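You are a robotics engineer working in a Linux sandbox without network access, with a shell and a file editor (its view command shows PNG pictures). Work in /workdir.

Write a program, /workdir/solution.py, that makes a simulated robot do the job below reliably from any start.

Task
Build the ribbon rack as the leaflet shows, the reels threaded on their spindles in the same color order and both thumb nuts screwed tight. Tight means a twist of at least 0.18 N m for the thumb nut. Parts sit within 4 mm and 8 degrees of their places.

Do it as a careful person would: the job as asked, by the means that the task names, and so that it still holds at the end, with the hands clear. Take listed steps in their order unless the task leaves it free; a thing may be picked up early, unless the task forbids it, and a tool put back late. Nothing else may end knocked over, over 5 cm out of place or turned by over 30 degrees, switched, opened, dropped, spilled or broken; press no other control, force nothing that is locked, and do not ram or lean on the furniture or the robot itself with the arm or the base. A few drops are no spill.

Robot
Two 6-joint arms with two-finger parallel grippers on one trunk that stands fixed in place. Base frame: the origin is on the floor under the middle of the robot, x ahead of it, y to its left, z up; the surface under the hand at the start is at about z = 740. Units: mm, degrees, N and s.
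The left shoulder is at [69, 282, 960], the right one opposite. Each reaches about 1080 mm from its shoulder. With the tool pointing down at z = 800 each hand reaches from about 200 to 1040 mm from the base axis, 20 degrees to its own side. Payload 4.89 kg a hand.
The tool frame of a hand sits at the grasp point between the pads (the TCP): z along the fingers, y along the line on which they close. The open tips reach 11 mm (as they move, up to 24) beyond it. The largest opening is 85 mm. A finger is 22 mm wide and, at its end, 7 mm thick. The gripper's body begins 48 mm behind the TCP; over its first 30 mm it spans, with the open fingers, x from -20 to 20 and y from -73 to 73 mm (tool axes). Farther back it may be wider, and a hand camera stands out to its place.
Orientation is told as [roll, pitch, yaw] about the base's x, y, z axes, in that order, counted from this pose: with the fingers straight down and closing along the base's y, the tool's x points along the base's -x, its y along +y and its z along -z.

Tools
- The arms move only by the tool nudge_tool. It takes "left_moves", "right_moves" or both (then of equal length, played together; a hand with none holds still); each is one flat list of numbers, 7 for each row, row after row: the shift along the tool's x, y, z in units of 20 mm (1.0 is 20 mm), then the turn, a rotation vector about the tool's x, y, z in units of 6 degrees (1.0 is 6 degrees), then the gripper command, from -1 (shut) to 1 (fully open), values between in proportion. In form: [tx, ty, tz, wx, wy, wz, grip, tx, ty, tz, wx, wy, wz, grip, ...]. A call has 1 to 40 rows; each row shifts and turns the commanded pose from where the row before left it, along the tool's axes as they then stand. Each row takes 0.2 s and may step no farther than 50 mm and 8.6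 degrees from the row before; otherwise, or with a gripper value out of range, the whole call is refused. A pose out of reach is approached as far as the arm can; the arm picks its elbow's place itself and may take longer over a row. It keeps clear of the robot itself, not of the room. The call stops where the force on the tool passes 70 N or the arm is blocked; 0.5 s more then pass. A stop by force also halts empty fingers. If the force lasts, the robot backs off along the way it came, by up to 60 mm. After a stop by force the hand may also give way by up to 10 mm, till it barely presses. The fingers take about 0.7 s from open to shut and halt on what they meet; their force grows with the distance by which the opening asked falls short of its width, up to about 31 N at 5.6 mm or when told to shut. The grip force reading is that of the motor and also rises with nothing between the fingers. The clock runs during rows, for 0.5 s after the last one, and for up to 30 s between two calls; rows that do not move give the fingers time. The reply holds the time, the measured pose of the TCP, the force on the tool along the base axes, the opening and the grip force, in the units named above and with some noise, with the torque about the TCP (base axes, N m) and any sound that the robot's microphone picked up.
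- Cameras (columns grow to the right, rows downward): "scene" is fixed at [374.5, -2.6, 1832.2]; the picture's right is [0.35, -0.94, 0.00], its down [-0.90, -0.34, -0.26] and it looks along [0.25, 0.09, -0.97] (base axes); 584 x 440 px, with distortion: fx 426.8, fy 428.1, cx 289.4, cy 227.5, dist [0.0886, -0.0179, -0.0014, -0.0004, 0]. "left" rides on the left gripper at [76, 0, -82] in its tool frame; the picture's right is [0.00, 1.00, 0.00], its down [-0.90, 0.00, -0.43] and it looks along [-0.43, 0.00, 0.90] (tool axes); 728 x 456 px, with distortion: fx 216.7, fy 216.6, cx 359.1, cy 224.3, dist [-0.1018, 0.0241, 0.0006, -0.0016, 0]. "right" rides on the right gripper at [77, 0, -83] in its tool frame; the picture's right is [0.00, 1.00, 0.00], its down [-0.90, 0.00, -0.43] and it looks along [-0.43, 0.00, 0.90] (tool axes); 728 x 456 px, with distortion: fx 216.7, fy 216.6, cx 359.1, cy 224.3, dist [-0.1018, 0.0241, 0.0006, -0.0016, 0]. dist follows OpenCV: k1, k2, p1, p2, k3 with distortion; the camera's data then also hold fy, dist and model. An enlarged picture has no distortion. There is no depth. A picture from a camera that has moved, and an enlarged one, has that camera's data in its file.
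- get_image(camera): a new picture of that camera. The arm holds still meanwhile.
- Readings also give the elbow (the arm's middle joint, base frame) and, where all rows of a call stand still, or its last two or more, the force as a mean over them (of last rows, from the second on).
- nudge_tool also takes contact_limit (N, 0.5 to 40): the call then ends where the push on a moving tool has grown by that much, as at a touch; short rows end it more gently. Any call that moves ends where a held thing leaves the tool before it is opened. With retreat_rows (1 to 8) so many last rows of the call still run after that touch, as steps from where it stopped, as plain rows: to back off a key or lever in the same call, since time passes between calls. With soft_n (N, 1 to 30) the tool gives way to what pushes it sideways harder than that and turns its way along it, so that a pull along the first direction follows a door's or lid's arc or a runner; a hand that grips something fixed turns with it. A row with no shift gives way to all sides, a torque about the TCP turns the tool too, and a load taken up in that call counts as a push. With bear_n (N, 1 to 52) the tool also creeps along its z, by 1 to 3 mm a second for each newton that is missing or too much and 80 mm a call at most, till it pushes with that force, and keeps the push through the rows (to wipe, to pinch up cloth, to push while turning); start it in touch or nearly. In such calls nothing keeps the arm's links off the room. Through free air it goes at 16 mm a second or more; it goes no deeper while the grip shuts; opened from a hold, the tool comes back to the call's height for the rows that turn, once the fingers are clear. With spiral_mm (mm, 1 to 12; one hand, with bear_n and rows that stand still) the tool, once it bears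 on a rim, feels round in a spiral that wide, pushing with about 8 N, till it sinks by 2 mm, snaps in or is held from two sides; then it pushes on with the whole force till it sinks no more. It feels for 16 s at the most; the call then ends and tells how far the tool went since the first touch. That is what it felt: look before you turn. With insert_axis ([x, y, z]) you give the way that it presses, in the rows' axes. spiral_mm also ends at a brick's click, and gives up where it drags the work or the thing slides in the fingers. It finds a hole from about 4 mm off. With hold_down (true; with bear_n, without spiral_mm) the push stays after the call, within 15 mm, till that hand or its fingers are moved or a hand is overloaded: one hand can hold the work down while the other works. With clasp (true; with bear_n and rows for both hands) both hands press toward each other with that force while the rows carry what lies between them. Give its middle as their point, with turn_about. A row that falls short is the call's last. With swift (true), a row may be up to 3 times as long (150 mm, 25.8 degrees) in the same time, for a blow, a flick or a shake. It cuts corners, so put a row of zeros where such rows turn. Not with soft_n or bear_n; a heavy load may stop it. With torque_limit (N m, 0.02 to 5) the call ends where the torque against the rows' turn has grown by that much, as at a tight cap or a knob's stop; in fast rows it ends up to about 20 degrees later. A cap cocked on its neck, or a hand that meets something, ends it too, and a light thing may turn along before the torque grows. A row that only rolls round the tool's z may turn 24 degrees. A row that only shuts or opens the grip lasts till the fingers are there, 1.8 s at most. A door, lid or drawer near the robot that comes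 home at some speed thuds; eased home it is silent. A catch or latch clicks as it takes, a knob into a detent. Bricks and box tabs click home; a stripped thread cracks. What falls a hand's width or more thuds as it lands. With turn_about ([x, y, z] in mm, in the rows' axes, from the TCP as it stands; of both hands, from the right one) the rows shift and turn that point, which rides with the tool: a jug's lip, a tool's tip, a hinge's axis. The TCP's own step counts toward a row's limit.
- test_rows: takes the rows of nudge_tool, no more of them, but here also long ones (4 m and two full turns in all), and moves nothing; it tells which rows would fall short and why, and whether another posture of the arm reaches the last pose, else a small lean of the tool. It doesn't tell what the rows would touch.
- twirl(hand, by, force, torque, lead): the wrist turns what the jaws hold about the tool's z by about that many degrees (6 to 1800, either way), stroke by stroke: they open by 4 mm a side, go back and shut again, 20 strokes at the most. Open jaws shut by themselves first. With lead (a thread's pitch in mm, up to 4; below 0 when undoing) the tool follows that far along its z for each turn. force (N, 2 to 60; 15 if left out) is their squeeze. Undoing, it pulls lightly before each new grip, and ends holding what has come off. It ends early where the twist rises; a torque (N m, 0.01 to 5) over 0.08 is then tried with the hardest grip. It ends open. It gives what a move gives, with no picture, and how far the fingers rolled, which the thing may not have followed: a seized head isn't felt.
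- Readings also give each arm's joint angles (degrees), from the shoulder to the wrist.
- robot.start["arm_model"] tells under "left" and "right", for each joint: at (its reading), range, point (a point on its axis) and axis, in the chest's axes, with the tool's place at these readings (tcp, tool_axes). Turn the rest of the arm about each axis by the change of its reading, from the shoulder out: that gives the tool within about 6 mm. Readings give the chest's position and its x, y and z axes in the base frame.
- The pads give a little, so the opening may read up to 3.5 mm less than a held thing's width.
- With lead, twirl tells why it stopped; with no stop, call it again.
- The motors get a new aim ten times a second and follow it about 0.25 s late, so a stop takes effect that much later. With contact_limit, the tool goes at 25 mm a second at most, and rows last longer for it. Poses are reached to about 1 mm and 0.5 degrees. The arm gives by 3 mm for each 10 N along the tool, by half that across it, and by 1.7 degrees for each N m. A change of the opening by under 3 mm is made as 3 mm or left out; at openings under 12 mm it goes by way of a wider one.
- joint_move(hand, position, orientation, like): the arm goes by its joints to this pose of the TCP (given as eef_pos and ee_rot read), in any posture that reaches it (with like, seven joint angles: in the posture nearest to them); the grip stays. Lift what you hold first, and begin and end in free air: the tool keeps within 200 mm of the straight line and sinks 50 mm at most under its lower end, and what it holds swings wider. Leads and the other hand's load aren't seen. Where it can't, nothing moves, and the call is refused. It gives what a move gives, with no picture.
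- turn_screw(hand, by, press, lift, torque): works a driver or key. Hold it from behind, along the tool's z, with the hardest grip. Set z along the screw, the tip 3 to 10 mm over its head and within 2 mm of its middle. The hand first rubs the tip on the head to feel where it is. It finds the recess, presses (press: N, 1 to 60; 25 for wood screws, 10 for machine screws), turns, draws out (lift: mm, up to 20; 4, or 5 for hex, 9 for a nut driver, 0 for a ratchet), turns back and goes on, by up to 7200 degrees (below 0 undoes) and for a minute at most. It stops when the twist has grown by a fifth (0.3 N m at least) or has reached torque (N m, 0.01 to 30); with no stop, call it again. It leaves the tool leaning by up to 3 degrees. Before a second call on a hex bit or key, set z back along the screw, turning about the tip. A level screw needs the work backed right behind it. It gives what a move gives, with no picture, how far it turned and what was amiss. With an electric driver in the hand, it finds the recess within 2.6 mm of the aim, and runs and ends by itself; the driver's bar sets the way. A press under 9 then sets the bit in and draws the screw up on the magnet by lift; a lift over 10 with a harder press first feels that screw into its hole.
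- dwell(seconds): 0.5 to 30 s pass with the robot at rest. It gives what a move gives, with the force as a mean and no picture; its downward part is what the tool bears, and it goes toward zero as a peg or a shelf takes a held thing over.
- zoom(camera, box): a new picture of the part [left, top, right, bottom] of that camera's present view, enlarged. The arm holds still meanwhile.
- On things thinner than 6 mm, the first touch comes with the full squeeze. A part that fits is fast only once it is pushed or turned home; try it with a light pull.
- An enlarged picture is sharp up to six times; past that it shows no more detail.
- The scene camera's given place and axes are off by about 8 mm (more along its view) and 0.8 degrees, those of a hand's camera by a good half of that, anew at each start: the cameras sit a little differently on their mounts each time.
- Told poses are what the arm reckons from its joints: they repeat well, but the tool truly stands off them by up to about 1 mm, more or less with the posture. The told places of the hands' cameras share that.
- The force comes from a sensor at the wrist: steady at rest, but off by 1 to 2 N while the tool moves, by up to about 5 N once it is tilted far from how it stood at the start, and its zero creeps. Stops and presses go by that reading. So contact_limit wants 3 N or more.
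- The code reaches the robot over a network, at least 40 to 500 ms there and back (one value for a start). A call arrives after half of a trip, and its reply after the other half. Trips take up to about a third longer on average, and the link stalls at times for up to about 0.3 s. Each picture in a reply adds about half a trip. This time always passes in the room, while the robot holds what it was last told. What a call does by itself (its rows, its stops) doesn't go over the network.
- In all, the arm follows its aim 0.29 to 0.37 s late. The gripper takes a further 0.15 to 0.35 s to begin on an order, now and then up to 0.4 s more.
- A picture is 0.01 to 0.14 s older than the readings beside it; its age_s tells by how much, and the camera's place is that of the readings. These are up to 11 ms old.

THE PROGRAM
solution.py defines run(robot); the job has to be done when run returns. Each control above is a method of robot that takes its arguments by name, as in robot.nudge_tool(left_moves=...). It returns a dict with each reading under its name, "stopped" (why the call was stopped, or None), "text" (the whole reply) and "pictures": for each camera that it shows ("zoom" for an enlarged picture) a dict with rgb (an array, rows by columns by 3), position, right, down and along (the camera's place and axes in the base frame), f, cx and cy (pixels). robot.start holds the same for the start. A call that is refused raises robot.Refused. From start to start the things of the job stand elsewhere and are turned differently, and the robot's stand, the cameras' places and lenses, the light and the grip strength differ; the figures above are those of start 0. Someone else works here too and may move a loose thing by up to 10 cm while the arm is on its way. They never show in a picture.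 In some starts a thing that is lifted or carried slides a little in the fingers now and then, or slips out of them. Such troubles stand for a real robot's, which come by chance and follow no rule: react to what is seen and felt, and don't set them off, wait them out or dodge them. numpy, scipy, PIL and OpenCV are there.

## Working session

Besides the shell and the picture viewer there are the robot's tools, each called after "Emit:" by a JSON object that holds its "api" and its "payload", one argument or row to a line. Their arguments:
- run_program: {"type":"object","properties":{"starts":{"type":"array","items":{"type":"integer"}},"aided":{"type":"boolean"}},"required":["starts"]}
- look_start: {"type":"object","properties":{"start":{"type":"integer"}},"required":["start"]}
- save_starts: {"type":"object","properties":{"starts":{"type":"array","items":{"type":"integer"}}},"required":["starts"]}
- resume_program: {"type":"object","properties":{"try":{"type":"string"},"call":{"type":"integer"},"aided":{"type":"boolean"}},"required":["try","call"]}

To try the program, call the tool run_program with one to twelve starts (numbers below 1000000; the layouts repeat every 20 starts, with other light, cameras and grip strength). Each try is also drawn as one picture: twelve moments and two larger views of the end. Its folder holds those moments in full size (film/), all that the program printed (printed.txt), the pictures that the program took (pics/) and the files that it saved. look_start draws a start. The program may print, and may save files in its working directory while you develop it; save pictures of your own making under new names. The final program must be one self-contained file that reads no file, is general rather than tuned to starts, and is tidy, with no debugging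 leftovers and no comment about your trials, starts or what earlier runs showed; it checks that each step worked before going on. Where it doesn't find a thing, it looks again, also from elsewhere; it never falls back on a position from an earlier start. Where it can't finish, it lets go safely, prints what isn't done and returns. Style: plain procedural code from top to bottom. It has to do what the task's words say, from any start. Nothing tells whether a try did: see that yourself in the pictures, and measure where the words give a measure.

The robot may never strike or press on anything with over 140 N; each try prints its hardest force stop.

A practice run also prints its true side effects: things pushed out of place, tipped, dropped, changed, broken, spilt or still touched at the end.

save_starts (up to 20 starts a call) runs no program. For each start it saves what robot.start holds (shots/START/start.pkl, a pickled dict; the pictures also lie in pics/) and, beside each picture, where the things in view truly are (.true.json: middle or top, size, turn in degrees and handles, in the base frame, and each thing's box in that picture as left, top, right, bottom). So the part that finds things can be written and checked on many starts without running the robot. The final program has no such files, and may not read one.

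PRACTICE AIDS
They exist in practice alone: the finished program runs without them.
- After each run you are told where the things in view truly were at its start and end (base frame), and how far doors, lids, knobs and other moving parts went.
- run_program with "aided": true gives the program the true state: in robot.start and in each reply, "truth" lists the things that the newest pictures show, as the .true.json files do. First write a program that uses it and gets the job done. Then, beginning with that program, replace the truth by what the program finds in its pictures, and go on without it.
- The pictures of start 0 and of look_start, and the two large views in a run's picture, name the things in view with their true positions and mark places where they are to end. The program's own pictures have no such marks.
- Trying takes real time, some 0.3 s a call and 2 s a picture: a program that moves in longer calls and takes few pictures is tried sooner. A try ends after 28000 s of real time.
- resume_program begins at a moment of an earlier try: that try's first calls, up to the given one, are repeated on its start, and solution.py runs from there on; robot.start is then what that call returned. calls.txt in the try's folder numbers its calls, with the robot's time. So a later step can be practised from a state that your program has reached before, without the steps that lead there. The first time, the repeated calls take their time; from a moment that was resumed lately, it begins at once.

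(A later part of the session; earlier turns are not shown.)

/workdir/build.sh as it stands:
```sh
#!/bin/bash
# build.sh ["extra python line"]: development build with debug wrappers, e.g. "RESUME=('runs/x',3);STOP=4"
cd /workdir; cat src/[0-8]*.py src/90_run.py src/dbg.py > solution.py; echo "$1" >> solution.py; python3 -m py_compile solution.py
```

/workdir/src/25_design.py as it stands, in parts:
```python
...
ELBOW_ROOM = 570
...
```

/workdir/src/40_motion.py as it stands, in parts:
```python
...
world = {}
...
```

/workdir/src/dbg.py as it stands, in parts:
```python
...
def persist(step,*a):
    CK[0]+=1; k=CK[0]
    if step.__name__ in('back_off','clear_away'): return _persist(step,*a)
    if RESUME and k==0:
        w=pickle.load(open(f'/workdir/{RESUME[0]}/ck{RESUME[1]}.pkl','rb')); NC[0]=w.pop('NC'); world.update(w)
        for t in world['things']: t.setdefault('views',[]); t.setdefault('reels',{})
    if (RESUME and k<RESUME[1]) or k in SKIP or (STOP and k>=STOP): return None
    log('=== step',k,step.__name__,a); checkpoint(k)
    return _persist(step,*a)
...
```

```bash
cd /workdir && cat src/50_survey.py
```

```text
# ---------------------------------------------------------------- finding the things

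def leanings(hand, point):
    """Ever larger turns about the point, that bring a hand over it toward its shoulder or off the wall."""
    outward = unit((point - world["shoulder"][hand]) * [1, 1, 0])
    return [about(point, lean * np.cross(way, (0, 0, 1))) for lean in range(0, 56, 4)
            for way in (outward, (0, -1, 0), unit(outward - (0, 1, 0)))]


def viewpoint(hand, point, away, yaw=0.0, pitch=0.0, slant=10.0, tilt=(0, 0, 0)):
    """A pose over all the things to look at the point from; it leans as far as the arm's reach asks."""
    for leaning in leanings(hand, point):
        for more in range(0, 200, 10):
            pose = leaning @ about(point, tilt) @ looking_at(point, away + more, yaw, pitch, slant)
            if pose[2, 3] > world["mat"] + 130:
                if reachable(hand, pose):
                    return pose
                break
    raise Setback(f"the {hand} hand cannot look at {np.round(point)}")


def park(hand):
    """Takes the hand out of the other one's way."""
    goal = hand_pose((430, SIGN[hand] * 390, world["mat"] + 240))
    if distance(world["aim"][hand], goal) > 5:
        travel(hand, goal, world["mat"] + 170)


def spot_base():
    """The rough pose of the base, from the first pictures or else from new ones."""
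    views = list(world["lens"].values())
    for place in (None, (650, 100), (650, -150), (500, 0), (800, 0), (650, 350), (650, -400)):
        if place:
            hand = "left" if place[1] >= 0 else "right"
            park(OTHER[hand])
            travel(hand, viewpoint(hand, (*place, world["mat"]), 400), world["mat"] + 240)
            views = [take_picture(hand)]
        yaws = np.arange(-180, 180, 2) if place else np.arange(-20, 21, 2)
        found = [hit for view in views for hit in search(
            view, SHAPES["base"], np.eye(4), world["mat"] + 22, view["tool"][:2, 3] + (80, 0), 400, yaws)]
        score, pose = max(found, key=lambda hit: hit[0], default=(0, None))
        if score > (0.5 if place else 0.58):
            return pose
    raise Setback("the base is nowhere to be seen")


def calibrate(hand, base):
    """Finds how the hand's camera truly sits, from views of the base. Returns the base's pose."""
    shape = SHAPES["base"]
    corners = [a for a, b in shape["lines"][:4]]
    world["correction"][hand] = np.eye(4)
    views, seen = [], []
    for away, yaw, pitch in ((330, 0, 8), (230, 0, -22), (240, -80, 20), (225, 0, 12), (240, 80, 20), (235, 80, -15)):
        travel(hand, viewpoint(hand, base[:3, 3], away, SIGN[hand] * yaw, pitch), base[2, 3] + 120)
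        view = close_up(hand, apply(base, corners), 20)
        hits = search(view, shape, np.eye(4), base[2, 3], base[:2, 3], 180, yaw_of(base) + np.arange(-4, 5))
        if hits:
            pose, share = fit([view], shape, hits[0][1], (4, 4, 8, 0.5, 0.5, 1), 8)
            pose, share = fit([view], shape, pose, (2, 2, 2, 0.5, 0.5, 0.5), 3)
            if share > 0.7:
                views.append(view)
                seen.append(pose)
    if len(views) < 5:
        raise Setback(f"the {hand} camera did not see the base well")

    def arrange(q):
        pose = base @ frame(q[6:9], (0, 0, q[9]))
        return [(view, shape, view["pose"] @ inverse(view["pose"] @ frame(q[:3], q[3:6])) @ pose) for view in views]

    def misfit(q):
        return np.ravel([apply(entry[2], corners) - apply(fitted, corners) for entry, fitted in zip(arrange(q), seen)])

    rough = least_squares(misfit, np.zeros(10)).x
    fine, hits = solve(lambda q: arrange(rough + q), [2, 2, 3, 0.4, 0.4, 0.4, 2, 2, 2, 0.5], 3)
    if np.concatenate(hits).mean() < 0.8:
        raise Setback(f"the views of the {hand} camera do not agree")
    q = rough + fine
    world["correction"][hand] = frame(q[:3], q[3:6])
    return base @ frame(q[6:9], (0, 0, q[9]))


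def gap_to(shape, pose, points):
    """The distance from the nearest of the points to the shape's solids (below zero inside)."""
    points = apply(inverse(pose), points)
    beyond = [np.maximum(low - points, points - high) for low, high in shape["boxes"]]
    for axis, centre, radius, half in shape["rods"]:
        offset = points - centre
        beyond.append(np.stack([np.linalg.norm(np.delete(offset, axis, 1), axis=1) - radius,
                                np.abs(offset[:, axis]) - half], 1))
    return min((np.linalg.norm(np.maximum(b, 0), axis=1) + np.minimum(b.max(1), 0)).min() for b in beyond)


def core_points(shape):
    """A few points well inside the shape's solids."""
    points = [low + k * (high - low) for low, high in shape["boxes"] for k in (0.3, 0.5, 0.7)]
    for axis, centre, radius, half in shape["rods"]:
        size = np.where(np.arange(3) == axis, half, radius)
        points += [centre + 0.6 * size * way for way in np.vstack([np.eye(3), -np.eye(3)])]
    return np.array(points)


def hull_points(shape):
    """The corners of boxes round the shape's solids."""
    boxes = list(shape["boxes"])
    for axis, centre, radius, half in shape["rods"] + [(*ring, 0) for ring in shape["rings"]]:
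        size = np.where(np.arange(3) == axis, half, radius)
        boxes.append((centre - size, centre + size))
    return np.array([np.where(corner, low, high) for low, high in boxes for corner in np.ndindex(2, 2, 2)])


def rack_parts():
    """Shapes and poses of the base and of what is built onto it."""
    return [piece for kind, place, reels in [("base", np.eye(4), {}), *world["built"].values()]
            for piece in pieces(kind, world["base"] @ place, reels)]


def pieces(kind, pose, reels):
    """Shapes and poses of a part and of the reels (colour: the x of its middle) that hang on it."""
    return [(SHAPES[kind], pose)] + [(SHAPES["reel"], shift(z=-1.5) @ pose @ shift(x + 11) @ spin(y=90))
                                     for x in reels.values()]


def held_parts(*hands):
    """Shapes and poses of what these hands hold."""
    return [piece for hand, part in world["held"].items() if part and hand in hands
            for piece in pieces(part["kind"], read_pose(hand) @ part["grip"], part["reels"])]


def ribbon_misfit(view, pose):
    """How far a reel's ring is from each ribbon colour, with its own white as the measure."""
    white, ring = colour_at(view, pose, circle(10.5)), colour_at(view, pose, circle(20))
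    if white is None or ring is None:
        return None
    share = np.log((ring + 2) / (white + 2))
    errors = {name: share - np.log(colour) for name, colour in RIBBONS.items()}
    return {name: np.linalg.norm(error - 0.7 * error.mean()) for name, error in errors.items()}


def looks_like(kind, view, pose):
    """Whether the colours at this pose suit such a part."""
    along = np.linspace(-1, 1, 9)[:, None] * [1, 0, 0]
    body = core_points(SHAPES[kind])
    probes = {"reel": (circle(10.5), circle(20)), "nut": (circle(8), circle(0.8)),
              "spindle": (np.vstack([30 * along + (50, 0, 0), 30 * along - (50, 0, 0)]), 10 * along)}
    first, second = (colour_at(view, pose, points) for points in probes.get(kind, (body, body)))
    if first is None or second is None:
        return False
    red, yellow = tint(view, first)
    if kind == "reel":
        return pose[2, 2] < 0.5 or first.min() > 1.1 * second.min()
    if kind == "nut":
        return red + yellow > 0.7 or (pose[2, 2] > 0.5 and first.sum() > 1.1 * second.sum())
    if kind == "spindle":
        return first[1] > 1.15 * second[1] and tint(view, second).sum() > 0.25
    if kind == "keeper":
        return red > 0.1 and red > 0.7 * yellow
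    return red + yellow > (0.55 if kind == "hoop" else 0.15)


def over_mat(view, points):
    """The share of these points under which the view shows the mat's colour."""
    colours = sample(view, project(view, points * [1, 1, 0] + [0, 0, world["mat"]])[None])[0]
    return np.mean(tint(view, colours).sum(1) < 0.15)


def in_own_axes(attitude, spread):
    """Turns a spread along some axes into one along the axes of a thing that has this attitude among them."""
    return np.sqrt(np.square(np.reshape(spread, (2, 3))) @ attitude[:3, :3] ** 2).ravel()


def settle(views, shape, pose, blockers):
    """Fits a shape that rests on the mat, on the table beside it or on something else, level or leaning."""
    hull = apply(pose, hull_points(shape)) - pose[:3, 3]
    on_mat = over_mat(views[0], pose[:3, 3] + hull + 9 * unit(hull * [1, 1, 0])) > 0.8
    sight = unit(pose[:3, 3] - views[0]["pose"][:3, 3])
    trials = [(0, LEVEL, 0)] + [(8, LEVEL, 0.02), (4, LEANING, 0.07)] * (not on_mat)
    best = (0, None, 0, None)
    for sink, spread, doubt in trials + [(-3, LEANING, 0.1), (-12, LEANING, 0.1)]:
        if best[0] < (0.88 if sink > 0 or len(views) > 1 else 0.7) - doubt:
            spread = in_own_axes(spin(z=-yaw_of(pose)) @ pose, spread)
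            fitted, share = fit(views, shape, frame(sight * sink / -sight[2]) @ pose, spread, 4, blockers)
            best = max(best, (share - doubt, fitted, share, spread), key=lambda trial: trial[0])
    return best[1:]


def candidates(view, kind, stance, floor, centre, size):
    """The likeliest places (score, pose) of such a part in this stance on a floor, within the square."""
    attitude, height, band, yaws = stance
    shape, rack = SHAPES[kind], rack_parts()
    count = 1 if band < 2 else int(np.ceil(size / 60))
    steps = (2 * np.arange(count) + 1 - count) * size / count
    hits = [hit for x in steps for y in steps for hit in search(
        view, shape, attitude, floor + height, centre[:2] + (x, y), size / count + 30 * (count > 1), yaws, band)]
    hits = [(score, pose) for score, pose in sorted(hits, key=lambda hit: -hit[0])
            if score > 0.4 and looks_like(kind, view, pose)
            and all(gap_to(*part, apply(pose, core_points(shape))) > -2 for part in rack)
            and (floor == world["mat"] or gap_to(*rack[0], pose[None, :3, 3] * [1, 1, 0] + (0, 0, floor)) < 10)]
    return [hit for hit in hits if hit[0] > 0.6 * hits[0][0]][:8 if kind == "reel" and band < 2 else 4]


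def detect(views, kind, centre, size, as_delivered=False):
    """The things of this kind that the views show within the square around the centre, the surest first."""
    view, base, found = views[0], world["base"][:3, 3], []
    areas = [(world["mat"], centre, size)]
    if not as_delivered and np.abs(centre[:2] - base[:2]).max() < size + 80:
        areas.append((base[2], centre, size) if size < 130 else (base[2], base, 130))
    for stance in STANCES[kind][:1 if as_delivered else None]:
        for score, pose in (hit for area in areas for hit in candidates(view, kind, stance, *area)):
            pose, share, spread = settle(views, SHAPES[kind], pose, rack_parts())
            if share > 0.5:
                slant = np.hypot(*unit(pose[:3, 3] - view["pose"][:3, 3])[:2])
                found.append({"kind": kind, "pose": pose, "spread": spread, "share": share, "reels": {},
                              "score": (score + 3 * share) / 4 - 0.1 * slant, "views": views[:2 * len(views) - 2],
                              "misfit": ribbon_misfit(view, pose) if kind == "reel" and pose[2, 2] > 0.6 else None})
    return sorted(found, key=lambda thing: -thing["score"])


def overlap(thing, other):
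    return any(gap_to(SHAPES[a["kind"]], a["pose"], apply(b["pose"], core_points(SHAPES[b["kind"]]))) < 2
               for a, b in ((thing, other), (other, thing)))


def remember(found):
    """Adds things to those that lie about; of two in one place, the surer one stays."""
    kept = []
    for thing in sorted(world["things"] + found, key=lambda thing: -thing["score"] - 0.1 * (thing["kind"] == "reel")):
        if thing["score"] > 0.5 and not any(overlap(thing, other) for other in kept):
            kept.append(thing)
    world["things"] = kept


def survey(hand, spots, kinds, as_delivered=False):
    """Looks down on these spots (from the base's middle) for things of these kinds."""
    for spot in spots:
        point = world["base"][:3, 3] + (*spot, -22)
        make_room(hand, point)
        travel(hand, viewpoint(hand, point, 320, 0, 10), world["mat"] + 150)
        view = take_picture(hand)
        remember([thing for kind in kinds for thing in detect([view], kind, point + (-30, 0, 0), 250, as_delivered)])


def make_room(hand, point):
    """Sends the other hand aside if it is near the point."""
    other = OTHER[hand]
    pose = world["aim"][other]
    short = 290 - SIGN[other] * (pose[1, 3] - point[1])
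    if short > 0 and not world["held"][other]:
        park(other)
        pose = world["aim"][other]
        short = 290 - SIGN[other] * (pose[1, 3] - point[1])
    if short > 0:
        move(other, shift(y=SIGN[other] * short) @ pose, step=30)


def nearer_hand(point):
    return "left" if point[1] > world["base"][1, 3] - 60 else "right"


def on_rim(thing):
    return thing["kind"] in ("reel", "nut") and abs(thing["pose"][2, 2]) < 0.6


def middle_of(thing):
    return apply(thing["pose"], hull_points(SHAPES[thing["kind"]]).mean(0))


def likeliest(things, colour):
    """Of things of one kind, the one that most likely is the part asked for, or None."""
    if colour:
        lying = [thing for thing in things if thing["misfit"]]
        wanted = [name for name in RIBBONS if name not in world["threaded"]]
        costs = np.array([[thing["misfit"][name] - thing["score"] for name in wanted] for thing in lying])
        pairs = zip(*linear_sum_assignment(costs.reshape(len(lying), len(wanted))))
        matched = [lying[i] for i, j in pairs if wanted[j] == colour]
        sure = [thing for thing in matched if thing["misfit"][colour] < min(thing["misfit"].values()) + 0.12]
        things = sure or [thing for thing in things if not thing["misfit"]] + [
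            thing for thing in matched if not thing["views"]]
    return max(things, key=lambda thing: thing["score"] - 0.1 * on_rim(thing), default=None)


def forget(thing):
    world["things"] = [other for other in world["things"] if other is not thing]


def examine(hand, thing):
    """A close look at a thing, from above and from across it. Returns it as it is, or None if it is not there."""
    kind, along = thing["kind"], thing["pose"][:3, 0]
    hull = apply(thing["pose"], hull_points(SHAPES[kind]))
    point, size = hull.mean(0), np.ptp(hull, axis=0).max()
    heading = arm_state(hand, hand_pose(point))[0]
    inward = np.sign(np.cross(along, (0, 0, 1)) @ (np.array([0, 0.5 * world["shoulder"][hand][1], 0]) - point))
    forget(thing)
    make_room(hand, point)
    views = []
    for tilt in (28 * inward * along, (0, 0, 0)):
        travel(hand, viewpoint(hand, point, 140 + 0.5 * size, heading, 8, 5, tilt), world["mat"] + 135)
        views.insert(0, close_up(hand, hull, 18))
    found = [other for other in detect(views, kind, point, 25 + 0.5 * size) if other["share"] > 0.72]
    found = [other for other in found if np.linalg.norm((middle_of(other) - point)[:2]) < 22][:1]
    if not found or on_rim(found[0]) and abs(found[0]["pose"][:3, 0] @ along) < 0.7:
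        remember(found or detect([take_picture(hand)], kind, point, 150))
        return None
    world["things"] = [other for other in world["things"] if not overlap(other, found[0])] + found
    return found[0]


def room_at(points, spared):
    """The distance from these points to the nearest thing but the spared one."""
    parts = [(SHAPES[thing["kind"]], thing["pose"]) for thing in world["things"]
             if thing is not spared and thing["score"] > 0.65] + world["holders"] + rack_parts()
    return min([gap_to(*part, points) for part in parts if np.linalg.norm(part[1][:3, 3] - points[0]) < 300], default=99)


def tip_over(hand, thing):
    """Lays a reel or a nut that stands on its rim down, toward the side with room, and its top up if it can."""
    radius, middle = hull_points(SHAPES[thing["kind"]])[:, 0].max(), middle_of(thing)
    down = -unit(thing["pose"][:3, 2] * [1, 1, 0])
    way = max((down, -down), key=lambda way: min(room_at(middle + np.outer([1.5 * radius, -25], way), thing), 20)
              + (5 * way @ down if thing["kind"] == "nut" else -0.1 * abs(middle[0] + 30 * way[0] - world["base"][0, 3])))
    tip = middle + (0, 0, 0.6 * radius)
    poses = [leaning @ hand_pose(tip + (0, 0, tip_depth(0)), yaw_of(thing["pose"]) + yaw)
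             for leaning in leanings(hand, tip) for yaw in (0, 180)]
    pose = next((pose for pose in poses if wrist_roll(hand, pose) < 100 and reachable(hand, shift(z=40) @ pose)), None)
    if pose is None:
        raise Setback(f"the {thing['kind']} is out of the {hand} hand's reach")
    before = frame(-(0.3 * radius + 15) * way) @ pose
    world["opening"][hand] = 0
    travel(hand, shift(z=25) @ before, world["mat"] + 135)
    if not feel(hand, before, 5):
        feel(hand, frame(0.4 * radius * way) @ pose, 8)
    move(hand, shift(z=40) @ world["aim"][hand], step=20)
    world["opening"][hand] = 85
    thing.update(pose=frame(middle + 1.4 * radius * way - (0, 0, 5)), views=[])


def locate(kind, colour=None, choose_hand=nearer_hand):
    """Finds a part that lies ready to be gripped, and looks at it closely. Returns the hand that looked and it."""
    spots = [spot for spots in SEARCH_ROUNDS for spot in spots]
    tried = np.zeros((0, 3))
    while len(tried) < 30:
        things = [thing for thing in world["things"] if thing["kind"] == kind
                  and np.sum(np.linalg.norm(tried - middle_of(thing), axis=1) < 20) < 3]
        thing = likeliest(things, colour)
        if thing and (thing["score"] > 0.72 or len(spots) % 5 == 0):
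            tried = np.vstack([tried, middle_of(thing)])
            hand = choose_hand(middle_of(thing))
            thing = examine(hand, thing)
            if thing and on_rim(thing):
                tip_over(hand, thing)
            elif thing and (not colour or thing is likeliest([t for t in world["things"] if t["kind"] == kind], colour)):
                return hand, thing
        elif spots:
            spot = spots.pop(0)
            survey("right" if world["held"]["left"] else nearer_hand(world["base"][:3, 3] + (*spot, 0)), [spot], [kind])
        else:
            break
    raise Setback(f"no {colour + ' ' if colour else ''}{kind} was found")


def find_base(hand, yaw=0.0):
    """Measures the base anew, from above, with whatever the hand holds."""
    shape = SHAPES["base"]
    corners = [a for a, b in shape["lines"][:4]]
    for attempt in range(3):
        base = world["base"]
        point = apply(base, (-10, 0, 0))
        make_room(hand, point)
        pose = viewpoint(hand, point, 265, yaw_of(base) + yaw, 0, 2 if world["held"][hand] else 10)
        travel(hand, pose, world["mat"] + 185, step=30 if world["held"][hand] else 45)
        view = close_up(hand, apply(base, corners), 12)
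        blockers = rack_parts()[1:] + held_parts(hand)
        base, share = fit([view], shape, base, (2, 2, 0.7, 0, 0, 0.7), 5, blockers)
        if share > 0.72:
            world["base"] = base
            return view
        hits = search(take_picture(hand), shape, np.eye(4), base[2, 3], base[:2, 3], 290,
                      yaw_of(base) + np.arange(-60, 61, 2))
        if hits:
            world["base"] = hits[0][1]
    raise Setback("the base cannot be made out")
```

```bash
cd /workdir && cat src/60_handling.py src/70_steps.py src/90_run.py
```

```text
# ---------------------------------------------------------------- picking and placing

def gripper_points(gap):
    """Points on the outside of the gripper and its camera."""
    camera = make_shape([((55, -24, -115), (102, 24, -68))])
    tips = [(x, s * (gap / 2 + y), tip_depth(gap)) for x in (-5, 0, 5) for y in (0, 7.5) for s in (-1, 1)]
    return np.vstack([hull_points(gripper_shape(gap)), hull_points(camera), tips])


def grip_pose(kind, roll, yaw, pitch, end=1):
    """The tool's pose in the frame of a part that it grips."""
    width, _, (x, y, z) = GRIPS[kind][roll]
    return frame((end * x, y, z), (roll, 0, 0)) @ hand_pose((0, 0, 0), yaw, pitch) @ shift(z=-tip_depth(width))


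def gets_to(hand, places, grip):
    """Whether the hand can bring a part in this grip to one of the places, if there are any."""
    return not places or any(reachable(hand, place @ grip, shift(z=50) @ place @ grip) for place in places)


def choose_grip(hand, thing, grips, opening):
    """Of the grips (cost, pose in the thing's frame), a handy one with room for the fingers."""
    options = []
    for cost, grip in grips:
        pose = thing["pose"] @ grip
        if reachable(hand, pose, shift(z=60) @ pose):
            points = apply(pose, gripper_points(opening))
            cost += wrist_roll(hand, pose) / 60 - min(room_at(points, thing), 8)
            if points[:, 2].min() < world["mat"] + 1:
                cost += 8 * over_mat(thing["views"][0], points[points[:, 2] < world["mat"] + 4])
            options.append((cost, grip))
    if not options:
        raise Setback(f"the {thing['kind']} is out of the {hand} hand's reach")
    return min(options, key=lambda option: option[0])[1]


def grasp(hand, thing, roll, grip):
    """Shuts the fingers on a thing and checks that they hold it; a round thing gets its x along the pads."""
    width, opening, _ = GRIPS[thing["kind"]][roll]
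    set_opening(hand, 0)
    if not max(width - 4.5, 1.5) < read_gap(hand) < width + 2.5:
        set_opening(hand, opening)
        raise Setback(f"the fingers missed the {thing['kind']}")
    if not SHAPES[thing["kind"]]["free"][5]:
        grip = spin(z=-yaw_of(grip @ spin(y=180))) @ grip
    world["held"][hand] = dict(thing, roll=roll, grip=inverse(grip), gap=read_gap(hand), setbacks=0)


def pick(hand, thing, grips, roll=0):
    """Takes a thing that has been examined, and lifts it."""
    kind, shape = thing["kind"], SHAPES[thing["kind"]]
    opening = GRIPS[kind][roll][1]
    thing["score"] -= 0.1
    grip = choose_grip(hand, thing, grips, opening)
    up = (thing["pose"] @ spin(x=roll))[:3, 2]
    hull = apply(thing["pose"], hull_points(shape))
    depth = (hull @ up).max() - apply(thing["pose"], GRIPS[kind][roll][2]) @ up
    world["opening"][hand] = min(opening + 20, 85)
    travel(hand, frame((depth + 24) * up) @ thing["pose"] @ grip, world["mat"] + 135)
    near = close_up(hand, hull, 6)
    blockers = rack_parts() + world["holders"] + pieces(kind, thing["pose"], thing["reels"])[1:]
    pose, _ = fit(thing["views"] + [near], shape, thing["pose"], thing["spread"], 4, blockers)
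    if fit([near], shape, pose, (0.2, 0.2, 0.2, 0, 0, 0), 1.5, blockers)[1] < 0.5:
        raise Setback(f"the {kind} is no longer where it was")
    floor = min(world["mat"], apply(pose, hull_points(shape))[:, 2].min())
    sunk = floor + 0.8 - apply(pose @ grip, gripper_points(GRIPS[kind][roll][0]))[:, 2].min()
    grip = inverse(pose) @ shift(z=max(sunk, 0)) @ pose @ grip
    goal = world["aim"][hand] @ inverse(near["tool"]) @ pose @ grip
    world["opening"][hand] = opening
    move(hand, frame((depth + 8) * up) @ goal)
    short = feel(hand, goal, 6)
    if short > max(0.3 * depth, 2.5):
        raise Setback(f"the fingers met something on the way to the {kind}")
    if short:
        move(hand, shift(z=1.2) @ world["aim"][hand])
    grasp(hand, dict(thing, pose=pose), roll, inverse(pose) @ read_pose(hand))
    forget(thing)
    if kind in HOLDERS and roll == 0 and pose[2, 3] > world["mat"] + 13 and distance(pose, world["base"]) > 130:
        world["holders"].append((HOLDERS[kind], pose))
    move(hand, shift(z=30) @ world["aim"][hand], step=12)


def fit_held(views, part, pose, spread, reach, blockers):
    """Fits a held part, and the reels that may slide along it. Returns share, pose, reels and their shares."""
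    free = np.flatnonzero(SHAPES[part["kind"]]["free"])

    def unpack(q):
        six = np.zeros(6)
        six[free] = q[:len(free)]
        reels = {colour: x + slid for (colour, x), slid in zip(part["reels"].items(), q[len(free):])}
        return pose @ frame(six[:3], six[3:]), reels

    q, hits = solve(lambda q: [(view, *piece) for view in views for piece in pieces(part["kind"], *unpack(q))],
                    [*spread[free]] + [1.5] * len(part["reels"]), reach, blockers)
    count = 1 + len(part["reels"])
    shares = {colour: np.concatenate(hits[k::count] + [[0.6]]).mean() for k, colour in enumerate(part["reels"], 1)}
    return (np.concatenate(hits).mean(), *unpack(q), shares)


def measure_held(hand, both=False):
    """Finds how the held part sits in the fingers now, with one camera or both. Returns the part's pose."""
    part = world["held"][hand]
    hull = np.vstack([apply(pose, hull_points(shape)) for shape, pose in held_parts(hand)])
    views = [close_up(camera, hull, 8) for camera in (hand, OTHER[hand])[:1 + both]]
    tool = views[0]["tool"]
    best = (0.55, None)
    for reach, loose, doubt in ((2, 0.15, 0), (4, 1, 0.04), (9, 3, 0.06))[both:]:
        if best[0] < 0.88 - doubt:
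            play = (2.5 * loose, 1, 2.5 * loose, 3 if part["kind"] == "hoop" else 0.7, 3 * loose, 1)
            share, *result = fit_held(views, part, tool @ part["grip"], in_own_axes(part["grip"], play), reach,
                                      views[0]["blockers"] + held_parts(OTHER[hand]))
            best = max(best, (share - doubt, (loose, *result)), key=lambda trial: trial[0])
    if not best[1]:
        raise Setback(f"the {part['kind']} cannot be made out in the fingers")
    loose, pose, part["found"], part["seen"] = best[1]
    if loose >= 1:
        part["grip"] = inverse(tool) @ pose
    return pose


def line_up(hand, target, tolerance, both=False):
    """Brings the held part to the target pose, by what the cameras show. Returns the pose that it has then."""
    part = world["held"][hand]
    hull = hull_points(SHAPES[part["kind"]])
    move(hand, target @ inverse(part["grip"]), step=20, turn=7)
    for attempt in range(4):
        pose = measure_held(hand, both)
        error = apply(target, hull) - apply(pose, hull)
        if attempt == 3 or np.all(np.abs(error) < tolerance):
            return pose
        goal = target @ inverse(pose) @ world["aim"][hand]
        move(hand, shift(z=3) @ goal, goal, step=10)


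def lower(hand, pose, seat, limit=5.0):
    """Lowers the held part from its pose till it rests. Returns how far over the seat it came to rest."""
    start = read_pose(hand)[2, 3]
    drop = pose[2, 3] - seat[2, 3]
    feel(hand, shift(z=-drop - 2.5) @ world["aim"][hand], limit, 1.3)
    return drop - (start - read_pose(hand)[2, 3])


def let_go(hand, rise=45.0):
    """Opens the fingers round the held part and draws them straight back."""
    part, world["held"][hand] = world["held"][hand], None
    set_opening(hand, GRIPS[part["kind"]][part["roll"]][1])
    move(hand, world["aim"][hand] @ shift(z=-rise), step=15)


def insert(hand, seat, hover, tolerance=(0.7, 0.6, 1.5)):
    """Lowers the held part into its seat from so high above it, and tries a little aside where it catches."""
    for x, y in ((0, 0), (0, 0), (1.2, 0), (-1.2, 0), (0, 1.2), (0, -1.2)):
        pose = line_up(hand, shift(x, y, hover) @ seat, tolerance)
        high = lower(hand, pose, seat)
        if high < 4:
            return
        move(hand, shift(z=hover - high + 2) @ world["aim"][hand], step=10)
    raise Setback(f"the {world['held'][hand]['kind']} does not go home")


def carry(hand, target):
    """Carries the held part over the rack to above the target."""
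    part = world["held"][hand]
    hang = read_pose(hand)[2, 3] - min(apply(pose, hull_points(shape))[:, 2].min() for shape, pose in held_parts(hand))
    make_room(hand, target[:3, 3])
    travel(hand, target @ inverse(part["grip"]), world["mat"] + 112 + max(hang, 25), step=30)


def facing(hand, place, turns):
    """Of a place's equal attitudes (turns), the one that suits the hand with the part as it is held."""
    grip = inverse(world["held"][hand]["grip"])
    options = [place @ turn for turn in turns if gets_to(hand, [place @ turn], grip)]
    if not options:
        raise Setback(f"the {hand} hand does not reach the place")
    return min(options, key=lambda pose: wrist_roll(hand, pose @ grip))


def gauge(hand):
    """Measures the held part with both cameras, the other hand's looking at its flank."""
    other = OTHER[hand]
    pose = facing(hand, frame(world["base"][:3, 3] + (-120, 0, 135)), EITHER_WAY)
    carry(hand, pose)
    travel(other, viewpoint(other, pose[:3, 3], 290, 0, 8, 8, (-50 * SIGN[other], 0, 0)), world["mat"] + 200, step=30)
    measure_held(hand, both=True)
    park(other)


def put_down(hand):
    """Lays the held part on a free spot of the mat."""
    part = world["held"][hand]
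    spots = [world["base"][:3, 3] + (x, SIGN[hand] * y, -22) for x in range(-130, 40, 20) for y in range(190, 380, 20)]
    spot = max(spots, key=lambda spot: min(room_at(spot[None] + (0, 0, 10), None), 95))
    rest = facing(hand, frame(spot), [turn @ spin(x=-part["roll"]) for turn in ANY_WAY])
    hull = np.vstack([apply(pose, hull_points(shape)) for shape, pose in pieces(part["kind"], rest, part["reels"])])
    rest = shift(z=world["mat"] - hull[:, 2].min()) @ rest
    carry(hand, shift(z=25) @ rest)
    lower(hand, shift(z=25) @ rest, shift(z=-6) @ rest)
    let_go(hand)
    world["things"].append(dict(part, pose=rest, views=[], score=1.0))


# ---------------------------------------------------------------- the leaflet's steps

def ways_of(kind):
    return ANY_WAY if kind == "nut" else EITHER_WAY


def grips_for(hand, kind, roll, places, yaws):
    """Grips (cost, pose) on a part that let the hand bring it to its place, the upright ones at the least cost."""
    pitches = (0,) if kind == "nut" and not roll else (0, -8, 8, -16, 16, -24, 24)
    grips = [(abs(pitch) / 3, grip_pose(kind, roll, yaw, pitch, end))
             for yaw in yaws for pitch in pitches for end in ((1, -1) if roll else (1,))]
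    return [(cost, grip) for cost, grip in grips if roll or gets_to(hand, places, grip)]


def hand_over(giver, places):
    """Passes a part that is held by its flank or its underside to the other hand, which grips it by its top."""
    taker, part = OTHER[giver], world["held"][giver]
    kind, options = part["kind"], []
    yaws = (90, 270) if kind == "nut" else (0, 180)
    grips = grips_for(taker, kind, 0, places, yaws) or grips_for(taker, kind, 0, [], yaws)
    for yaw in range(0, 360, 15):
        pose = frame(world["base"][:3, 3] + (-120, 0, 185), (0, 0, yaw)) @ spin(x=-part["roll"] / 2)
        for cost, grip in grips:
            tools = {giver: pose @ inverse(part["grip"]), taker: pose @ grip}
            if all(reachable(hand, tool) and SIGN[hand] * tool[1, 2] < -0.45 for hand, tool in tools.items()):
                cost += sum(wrist_roll(hand, tool) / 60 + 4 * SIGN[hand] * tool[1, 2] - 3 * min(tool[2, 0], 0)
                            for hand, tool in tools.items())
                options.append((cost, pose, grip))
    if not options:
        raise Setback(f"the {kind} cannot be passed to the {taker} hand")
    _, pose, grip = min(options, key=lambda option: option[0])
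    carry(giver, pose)
    world["opening"][taker] = GRIPS[kind][0][1] + 8
    travel(taker, pose @ grip @ shift(z=-85), world["mat"] + 200, step=30)
    goal = line_up(giver, pose, 4, both=True) @ grip
    world["way out"][taker] = goal @ shift(z=-75)
    move(taker, goal @ shift(z=-60), step=15)
    if feel(taker, goal, 6) > 3:
        raise Setback(f"the {taker} hand does not get round the {kind}")
    grasp(taker, part, 0, grip)
    del world["way out"][taker]
    let_go(giver, 90)
    park(giver)
    return taker


def handiest(point, place):
    """The hand that has to stretch least to bring a thing from the point to the place."""
    return min(HANDS, key=lambda hand: max(stretch(hand, hand_pose(spot + (0, 0, 60))) for spot in (point, place[:3, 3])))


def fetch(kind, place):
    """Has a hand hold such a part by its top, in a way that lets it reach the place. Returns the hand."""
    places = [world["base"] @ place @ turn for turn in ways_of(kind)]
    hand = next((hand for hand in HANDS if world["held"][hand]), None)
    if not hand:
        hand, thing = locate(kind, None, lambda point: handiest(point, places[0]))
        if thing["pose"][2, 1] < -0.7:
            thing["pose"] = thing["pose"] @ spin(z=180)
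        roll = max(GRIPS[kind], key=lambda roll: (thing["pose"] @ spin(x=roll))[2, 2])
        yaws = range(0, 360, 15) if kind == "nut" else (0, 180)
        pick(hand, thing, grips_for(hand, kind, roll, places, yaws) or grips_for(hand, kind, roll, [], yaws), roll)
    if world["held"][hand]["roll"]:
        return hand_over(hand, places)
    if kind == "hoop" or world["held"][hand]["setbacks"]:
        gauge(hand)
    return hand


def sight_part(hand, kind, place, spread, reels, blockers):
    """Looks from two sides at a part that should be at this place in the rack. Returns it as a thing."""
    pose = world["base"] @ place
    part = {"kind": kind, "reels": reels, "views": [], "spread": np.array(spread)}
    hull = np.vstack([apply(where, hull_points(shape)) for shape, where in pieces(kind, pose, reels)])
    outward = np.sign(place[1, 3]) if abs(place[1, 3]) > 20 else 0
    for pitch, across in ((5, 50 * outward), (-20, -25 * outward)):
        point = pose[:3, 3] + across * world["base"][:3, 1]
        look = viewpoint(hand, point, 175, yaw_of(world["base"]), pitch, 0 if world["held"][hand] else 8)
        travel(hand, look, world["mat"] + 145, step=30)
        part["views"].append(close_up(hand, hull, 8))
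    fits = [fit_held(part["views"], part, pose, loose * part["spread"], 3 * loose, blockers + held_parts(hand))
            for loose in (1, 2.5)]
    share, pose, reels, _ = fits[int(fits[1][0] > fits[0][0] + 0.08)]
    return dict(part, pose=pose, reels=reels, score=share, misfit=None)


def remeasure(hand, side, kind):
    """The pose in the base's frame that a side has now, as the side itself or its stud shows it."""
    _, place, _ = world["built"][f"{side} side"]
    blockers = [(shape, pose) for shape, pose in rack_parts() if shape is not SHAPES["side"]]
    part = sight_part(hand, kind, place, (1, 0.6, 0.2, 0.5, 0.1, 0.4), {}, blockers)
    return inverse(world["base"]) @ part["pose"] if part["score"] > 0.55 else place


def sign_off(hand, name, kind, place, reels):
    """Checks that a part just put in sits in its place, and notes it as built; if not, takes it up again."""
    part = sight_part(hand, kind, place, (1.2, 0.8, 1.5, 1.5, 1.2, 0.7), reels, rack_parts())
    seen = inverse(world["base"]) @ part["pose"]
    if part["score"] < 0.55:
        world["things"].append(dict(part, views=[], score=1.0))
        raise Setback(f"the {name} is not seen in its place")
    if distance(seen, place) > 3.2 or np.linalg.norm(turn_of(inverse(place) @ seen)) > 6:
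        pick(hand, part, grips_for(hand, kind, 0, [], (0, 180)))
        raise Setback(f"the {name} does not sit in its place")
    world["built"][name] = (kind, frame((*seen[:2, 3], place[2, 3]), turn_of(place)), part["reels"])


def fit_bar(name, kind, place, hover):
    """Puts a side, a keeper strip or the hoop in its place."""
    hand = fetch(kind, place)
    find_base(hand)
    if kind == "keeper":
        place = remeasure(hand, name.split()[0], "side") @ KEEPER_PLACE
    seat = facing(hand, world["base"] @ place, EITHER_WAY)
    carry(hand, shift(z=hover + 12) @ seat)
    insert(hand, seat, hover)
    let_go(hand, 60)
    sign_off(hand, name, kind, place, {})


def fit_side(side):
    fit_bar(f"{side} side", "side", SIDE_PLACES[side], 22)


def fit_keeper(side):
    fit_bar(f"{side} keeper", "keeper", SIDE_PLACES[side] @ KEEPER_PLACE, 23)


def fit_hoop():
    fit_bar("hoop", "hoop", HOOP_PLACE, 22)


def push_reel_on(goals, outer):
    """Pushes the reel in the right hand over the spindle's tip, along it and, if it is the outer one, home."""
    try:
        if feel("right", goals[0], 6, 2) or feel("right", goals[1], 7, 4) > 1.5:
            raise Setback("the reel does not go onto the spindle")
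        if outer and feel("right", goals[2], 4, 1.3) > 5.5:
            raise Setback("the reel does not go home")
    except Setback:
        if world["held"]["right"]:
            raise


def thread_reel(colour, end, outer):
    """Threads a reel onto this end (1 or -1) of the spindle in the left hand."""
    spindle = world["held"]["left"]
    if not world["held"]["right"]:
        _, thing = locate("reel", colour, lambda point: "right")
        pick("right", thing, [((15 - pitch) / 8, grip_pose("reel", 0, yaw, pitch))
                              for yaw in range(0, 360, 15) for pitch in (15, 7, 0, -10)])
    reel = world["held"]["right"]
    pitch = np.degrees(np.arcsin(-inverse(reel["grip"])[0, 2]))
    station = frame(world["base"][:3, 3] + (-110, 50, 173 - 4 * pitch), (0, 0, 60))
    level = station @ spin(z=0 if end < 0 else 180)
    outward = spin(y=-90)
    lookout = station @ outward @ shift(50 - 1.5 * pitch, -85, 155) @ inverse(reel["grip"])
    travel("right", lookout, world["mat"] + 130, step=35)
    axis = line_up("left", level, 3, both=True) @ inverse(level) @ station @ outward
    move("right", axis @ shift(z=125) @ inverse(reel["grip"]), step=20)
    now = measure_held("right")
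    bias = world["aim"]["right"] @ reel["grip"] @ inverse(now)
    clear, near, *goals = [bias @ axis @ shift(z=z) @ inverse(reel["grip"])
                           for z in (125, 113, 95, 63 if outer else 43, 55)]
    world["way out"]["right"] = clear
    move("right", near, step=10)
    push_reel_on(goals, outer)
    world["held"]["right"] = None
    spindle["reels"] = {name: x if x * end < 0 else end * 25 for name, x in spindle["reels"].items()}
    spindle["reels"][colour] = end * (47 if outer else 32)
    world["threaded"].append(colour)
    set_opening("right", 72)
    move("right", clear, lookout, step=25)
    del world["way out"]["right"]
    measure_held("left", both=True)
    move("right", hand_pose(lookout[:3, 3] + (0, -60, 0)))
    if spindle["seen"][colour] < 0.6:
        del spindle["reels"][colour]
        world["threaded"].remove(colour)
        raise Setback(f"the {colour} reel did not stay on the spindle")


def fit_spindle(row):
    """Takes a spindle by its collar in the left hand, threads its four reels and lays it in the sides' slots."""
    left_outer, left_inner, right_inner, right_outer = COLOUR_ORDER[row]
    if not world["held"]["left"]:
        _, thing = locate("spindle", None, lambda point: "left")
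        pick("left", thing, [(0, grip_pose("spindle", 0, yaw, 0)) for yaw in (0, 180)])
        carry("left", frame(world["base"][:3, 3] + (-110, 250, 113)))
    for colour, end, outer in ((left_inner, 1, False), (left_outer, 1, True),
                               (right_inner, -1, False), (right_outer, -1, True)):
        if colour not in world["threaded"]:
            thread_reel(colour, end, outer)
    find_base("left", 90)
    spindle = world["held"]["left"]
    left, right = (apply(world["base"] @ world["built"][f"{side} side"][1], SPINDLE_SEATS[row]) for side in HANDS)
    place = frame((left + right) / 2, (0, 0, np.degrees(np.arctan2(*(left - right)[1::-1]))))
    seat = next((place @ spin(x=lean) for lean in range(0, -40, -4)
                 if gets_to("left", [shift(z=12) @ place @ spin(x=lean)], inverse(spindle["grip"]))), place)
    carry("left", shift(z=62) @ seat)
    insert("left", seat, 54, (0.7, 0.9, 2.5))
    let_go("left", 70)
    sign_off("left", f"{row} spindle", "spindle", inverse(world["base"]) @ place, spindle["reels"])


def start_nut(side):
    """Sets a thumb nut on the side's stud and turns it, back and then on, till its thread has taken."""
    hand = fetch("nut", SIDE_PLACES[side] @ NUT_PLACE)
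    find_base(hand)
    place = frame((remeasure(hand, side, "stud") @ NUT_PLACE)[:3, 3])
    seat = facing(hand, world["base"] @ place, ANY_WAY)
    carry(hand, shift(z=26) @ seat)
    pose = line_up(hand, shift(z=15) @ seat, (0.5, 0.5, 1.5))
    high = lower(hand, pose, shift(z=8) @ seat, 3)
    if not -2.4 < high < 3:
        raise Setback("the nut does not rest on the stud")
    roll = arm_state(hand, world["aim"][hand])[3]
    yaws = [*np.arange(8, 135 - roll, 8), *np.arange(135 - roll, -135 - roll, -8)]
    if play(hand, [about(pose[:3, 3], (0, 0, yaw)) @ world["aim"][hand] for yaw in yaws], bear_n=3):
        raise Setback("the nut does not turn on the stud")
    world["held"][hand] = None
    set_opening(hand, 35)
    world["started"][side] = (hand, place)


def fit_nut(side):
    """Screws a thumb nut down on the side's keeper strip, till the wrist feels it tight."""
    if side not in world["started"]:
        start_nut(side)
    hand, place = world["started"][side]
    grip = grip_pose("nut", 0, 0, 0)
    if distance(world["aim"][hand], world["base"] @ place @ grip) > 15:
        seat = frame((world["base"] @ place)[:3, 3], (0, 0, arm_state(hand, world["base"] @ place @ grip)[0]))
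        world["opening"][hand] = 38
        travel(hand, shift(z=25) @ seat @ grip, world["mat"] + 145)
        feel(hand, shift(z=3) @ seat @ grip, 6)
    for _ in range(5):
        x, y, _ = world["aim"][hand][:3, 3]
        move(hand, hand_pose((x, y, (world["base"] @ place @ grip)[2, 3] + 3), yaw_of(world["aim"][hand] @ spin(y=180))))
        report = command("twirl", hand=hand, by=1800, torque=TIGHTENING, lead=1.0)["text"]
        world["aim"][hand], world["opening"][hand] = read_pose(hand), max(read_gap(hand), 38)
        if "stopped" in report:
            break
    move(hand, shift(z=45) @ world["aim"][hand], step=15)
    nut = sight_part(hand, "nut", shift(z=2) @ place, (1.5, 1.5, 3, 1.5, 1.5, 0), {}, rack_parts())
    seen = inverse(world["base"]) @ nut["pose"]
    if nut["score"] < 0.6 or "nothing" in report:
        del world["started"][side]
        raise Setback(f"the {side} nut did not stay on the stud")
    world["started"][side] = (hand, shift(*(seen - place)[:2, 3]) @ place)
    if seen[2, 3] > place[2, 3] + 2.5 or "torque asked for" not in report:
        raise Setback(f"the {side} nut is not tight")
    world["built"][f"{side} nut"] = ("nut", place, {})


def prepare():
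    """Finds the base, calibrates both cameras on it and surveys the table."""
    base = spot_base()
    world["fence"] = base[1, 3] - ELBOW_ROOM
    for hand in ("right", "left"):
        park(OTHER[hand])
        world["base"] = base = calibrate(hand, base)
        world["mat"] = base[2, 3] - 22
        colour = colour_at(take_picture(hand), base, np.vstack([circle(150, -22), circle(135, -22)]))
        world["mat colour"][hand] = np.log(colour + 5)
        spots = [spot for spot in SEARCH_ROUNDS[0] if (spot[1] > 0) == (hand == "left")]
        survey(hand, spots[::-1] if hand == "right" else spots, STANCES, as_delivered=True)


# ---------------------------------------------------------------- the job

def back_off():
    """Takes both hands up, clear of the things."""
    for hand in ("right", "left"):
        if not world["held"][hand]:
            set_opening(hand, max(world["opening"][hand], 30))
        if hand in world["way out"]:
            move(hand, world["way out"].pop(hand), step=10)
        if world["aim"][hand][2, 3] < world["mat"] + 130:
            move(hand, at_height(hand, world["aim"][hand], world["mat"] + 135), step=15)


def persist(step, *arguments):
    """Does a step, and again after each setback while there is headway. Returns the last setback if it fails."""
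    failures = []
    while True:
        try:
            if failures:
                back_off()
            for hand, part in world["held"].items():
                if part and part["setbacks"] == 2 and part["kind"] != "spindle":
                    put_down(hand)
            return step(*arguments)
        except Setback as setback:
            for part in filter(None, world["held"].values()):
                part["setbacks"] += 1
            failures.append(len(world["threaded"]))
            if failures.count(failures[-1]) > PATIENCE:
                return setback


def clear_away():
    """Lays down what the hands still hold, and takes them away from the rack."""
    for hand in ("right", "left"):
        if world["held"][hand]:
            put_down(hand)
        park(hand)


def run(robot):
    begin(robot)
    world.update({"mat": 748.0, "mat colour": {}, "things": [], "holders": [], "built": {}, "threaded": [],
                  "started": {}, "held": {hand: None for hand in HANDS}, "way out": {}})
    steps = [("finding the kit", prepare),
             ("the right side", fit_side, "right"), ("the left side", fit_side, "left"),
             ("the back spindle", fit_spindle, "back"), ("the front spindle", fit_spindle, "front"),
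             ("the right keeper strip", fit_keeper, "right"), ("the left keeper strip", fit_keeper, "left"),
             ("the right thumb nut", fit_nut, "right"), ("the left thumb nut", fit_nut, "left"),
             ("the guide hoop", fit_hoop)]
    for done, (_, *step) in enumerate(steps):
        setback = persist(*step)
        if setback:
            print(f"Stopped, as {setback}. Not done: {', '.join(name for name, *_ in steps[done:])}.")
            persist(back_off)
            break
    else:
        print("The ribbon rack is built.")
    persist(clear_away)
```

```bash
cd /workdir && python3 - <<'E'
import re
s=open('src/dbg.py').read()
s=s.replace("        for t in world['things']: t.setdefault('views',[]); t.setdefault('reels',{})\n","        for t in world['things']: t.setdefault('views',[]); t.setdefault('reels',{})\n        world.setdefault('fence',world['base'][1,3]-ELBOW_ROOM)\n")
open('src/dbg.py','w').write(s)
E
./build.sh "RESUME=('runs/014_start3',3);SKIP=(3,4);HOOP_PLACE=frame((-72.5,0,34),(0,0,90))"; cat dev.py; cat ed.py
```

```text
import glob,pickle,numpy as np,cv2
src=''.join(open(f).read() for f in sorted(glob.glob('/workdir/src/[0-8]*.py')))
exec(compile(src,'src','exec'))
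np.set_printoptions(precision=2,suppress=True,linewidth=170)
def tool_of(r,h):
    T=np.eye(4); T[:3,:3]=Rotation.from_euler('xyz',r[h+'_ee_rot'],degrees=True).as_matrix()@np.diag([-1.,1,-1]); T[:3,3]=r[h+'_eef_pos']; return T
def told(pic):
    T=np.eye(4); T[:3,:3]=np.stack([pic['right'],pic['down'],pic['along']],1); u,_,v=np.linalg.svd(T[:3,:3]); T[:3,:3]=u@v; T[:3,3]=pic['position']; return T
def mkview(pic,r=None,h=None,corr=np.eye(4)):
    v=dict(image=cv2.GaussianBlur(pic['rgb'].astype(np.float32),(0,0),0.7),pose=told(pic)@corr,f=pic['f'],fy=pic.get('fy',pic['f']),cx=pic['cx'],cy=pic['cy'],dist=pic.get('dist',np.zeros(5)),blockers=[],rgb=pic['rgb'])
    if h: v['tool']=tool_of(r,h); v['blockers']=[(gripper_shape(r[h+'_finger_gap']),v['tool'])]; v['hand']=h
    return v
def load(f,corr=np.eye(4)):
    d=pickle.load(open(f,'rb')); return mkview(d['pic'],d['r'],d['hand'],corr)
def draw(view,items,sc=1,blockers=()):
    im=cv2.resize(np.clip(view['image'],0,255).astype(np.uint8)[:,:,::-1],None,fx=sc,fy=sc,interpolation=cv2.INTER_CUBIC).copy()
    for shape,pose in items:
        e=find_edges(view,shape,pose,1.0,blockers)
        if e is None: continue
        ok=np.abs(nearest(edge_errors(e,view,pose)))<np.maximum(0.5,0.8/e['scale'])
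        for p,o in zip(e['pixels'],ok): cv2.circle(im,tuple(int(x) for x in ((p+.5)*sc-.5)*16),14,(0,255,0) if o else (0,0,255),-1,cv2.LINE_AA,4)
    return im
def tile(ims,cols,f='v/m.png',sc=1):
    if sc!=1: ims=[cv2.resize(i,None,fx=sc,fy=sc,interpolation=cv2.INTER_AREA) for i in ims]
    h=max(i.shape[0] for i in ims);w=max(i.shape[1] for i in ims); rows=(len(ims)+cols-1)//cols
    M=np.zeros((rows*h,cols*w,3),np.uint8)
    for k,i in enumerate(ims): M[k//cols*h:k//cols*h+i.shape[0],k%cols*w:k%cols*w+i.shape[1]]=i
    cv2.imwrite(f,M)
def unproj(view,uv,z=None,x=None,y=None):
    d=view['pose'][:3,:3]@[(uv[0]-view['cx'])/view['f'],(uv[1]-view['cy'])/view['f'],1]; o=view['pose'][:3,3]
    k,val=(2,z) if z is not None else (0,x) if x is not None else (1,y)
    return o+d*(val-o[k])/d[k]
def six(q): return frame(q[:3],q[3:6])
C11={'left':six([1.46,2.13,-0.08,-0.42,-0.12,0]),'right':six([2.19,-3.34,-9.05,0.14,0.02,0.31])}
def ortho(view,origin,u,v,w,h,res=0.15,grid=10):
    a=(np.arange(int(w/res))*res-w/2); b=(np.arange(int(h/res))*res-h/2)
    P=np.array(origin,float)+a[None,:,None]*np.array(u)+b[:,None,None]*np.array(v)
    im=np.clip(sample(view,project(view,P)),0,255).astype(np.uint8)[:,:,::-1].copy()
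    for x in np.arange(-200,200,grid):
        i=int(round((x+w/2)/res)); j=int(round((x+h/2)/res))
        if 0<=i<im.shape[1]: im[::4,i]=(0,255,0); cv2.putText(im,str(x),(i+1,10),0,0.35,(0,0,255),1)
        if 0<=j<im.shape[0]: im[j,::4]=(0,255,0); cv2.putText(im,str(x),(0,j-1),0,0.35,(0,0,255),1)
    return im
def rundir(n,s=None): return sorted(glob.glob(f'/workdir/runs/{n:03d}_*'+('' if s is None else f'start{s}')))[0]
_meta={}
def meta(d):
    if d not in _meta: _meta[d]=pickle.load(open(d+'/meta.pkl','rb'))
    return _meta[d]
def getview(d,n):
    vs=[x for x in meta(d) if x[0]=='view' and x[1]>0]; k=[x[1] for x in vs].index(n); m=vs[k]; v=dict(m[2])
    fs=[f for f in sorted(glob.glob(f'{d}/pics/*.png'),key=lambda f:int(f.split('/')[-1].split('_')[0])) if not f.split('/')[-1].startswith('000')]
    f=fs[k+len(fs)-len(vs)]
    v['image']=cv2.GaussianBlur(cv2.imread(f)[:,:,::-1].astype(np.float32),(0,0),0.7); v['blockers']=[(gripper_shape(m[3]),v['tool'])]; v['gap']=m[3]; v['n']=n
    return v
def label(im,t): cv2.putText(im,str(t),(4,20),0,0.7,(0,0,255),2); return im
def showviews(d,ns,cols=3,sc=0.7,fits=True):
    ims=[]
    for n in ns:
        dd,n=(n if isinstance(n,tuple) else (d,n))
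        v=getview(dd,n); last={}
        for x in meta(dd):
            if fits and x[0]=='fit' and n in x[1]: last[x[2]]=max(last.get(x[2],(0,)),(x[5],pieces(x[2],x[4],x[7] if len(x)>7 else {})),key=lambda t:t[0])
        ims.append(label(draw(v,[p for l in last.values() if l[0] for p in l[1]]),n))
    tile(ims,cols,sc=sc)
def fitdims(builder,p0,views,pose,free6=(),reach=1.5,it=4):
    """fit shape dims p (and pose dofs) to views"""
    p=np.r_[p0,np.zeros(len(free6))].astype(float); n=len(p0)
    def P(p):
        s=np.zeros(6); s[list(free6)]=p[n:]; return pose@six(s)
    def cost(p,w):
        t=0;c=0
        for v in views:
            e=find_edges(v,builder(*p[:n]),P(p),reach)
            if e is None: continue
            er=nearest(edge_errors(e,v,P(p))); t+=np.exp(-(er/w)**2).sum(); c+=len(er)
        return -t/c
    from scipy.optimize import minimize
    for w in (0.7,0.35):
        r=minimize(cost,p,args=(w,),method='Nelder-Mead',options=dict(initial_simplex=np.vstack([p,p+0.4*np.eye(len(p))]),xatol=0.02,fatol=1e-3,maxfev=500)); p=r.x
    return p,-r.fun,P(p)
def sub(f,a,b):
    f='/workdir/src/'+f; s=open(f).read(); assert s.count(a)>=1,(f,a); open(f,'w').write(s.replace(a,b,1))
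def cut(f,a,b,new):
    """replace from marker a up to (not incl.) marker b"""
    f='/workdir/src/'+f; s=open(f).read(); i=s.index(a); j=s.index(b,i+1) if b else len(s); open(f,'w').write(s[:i]+new+s[j:])
```

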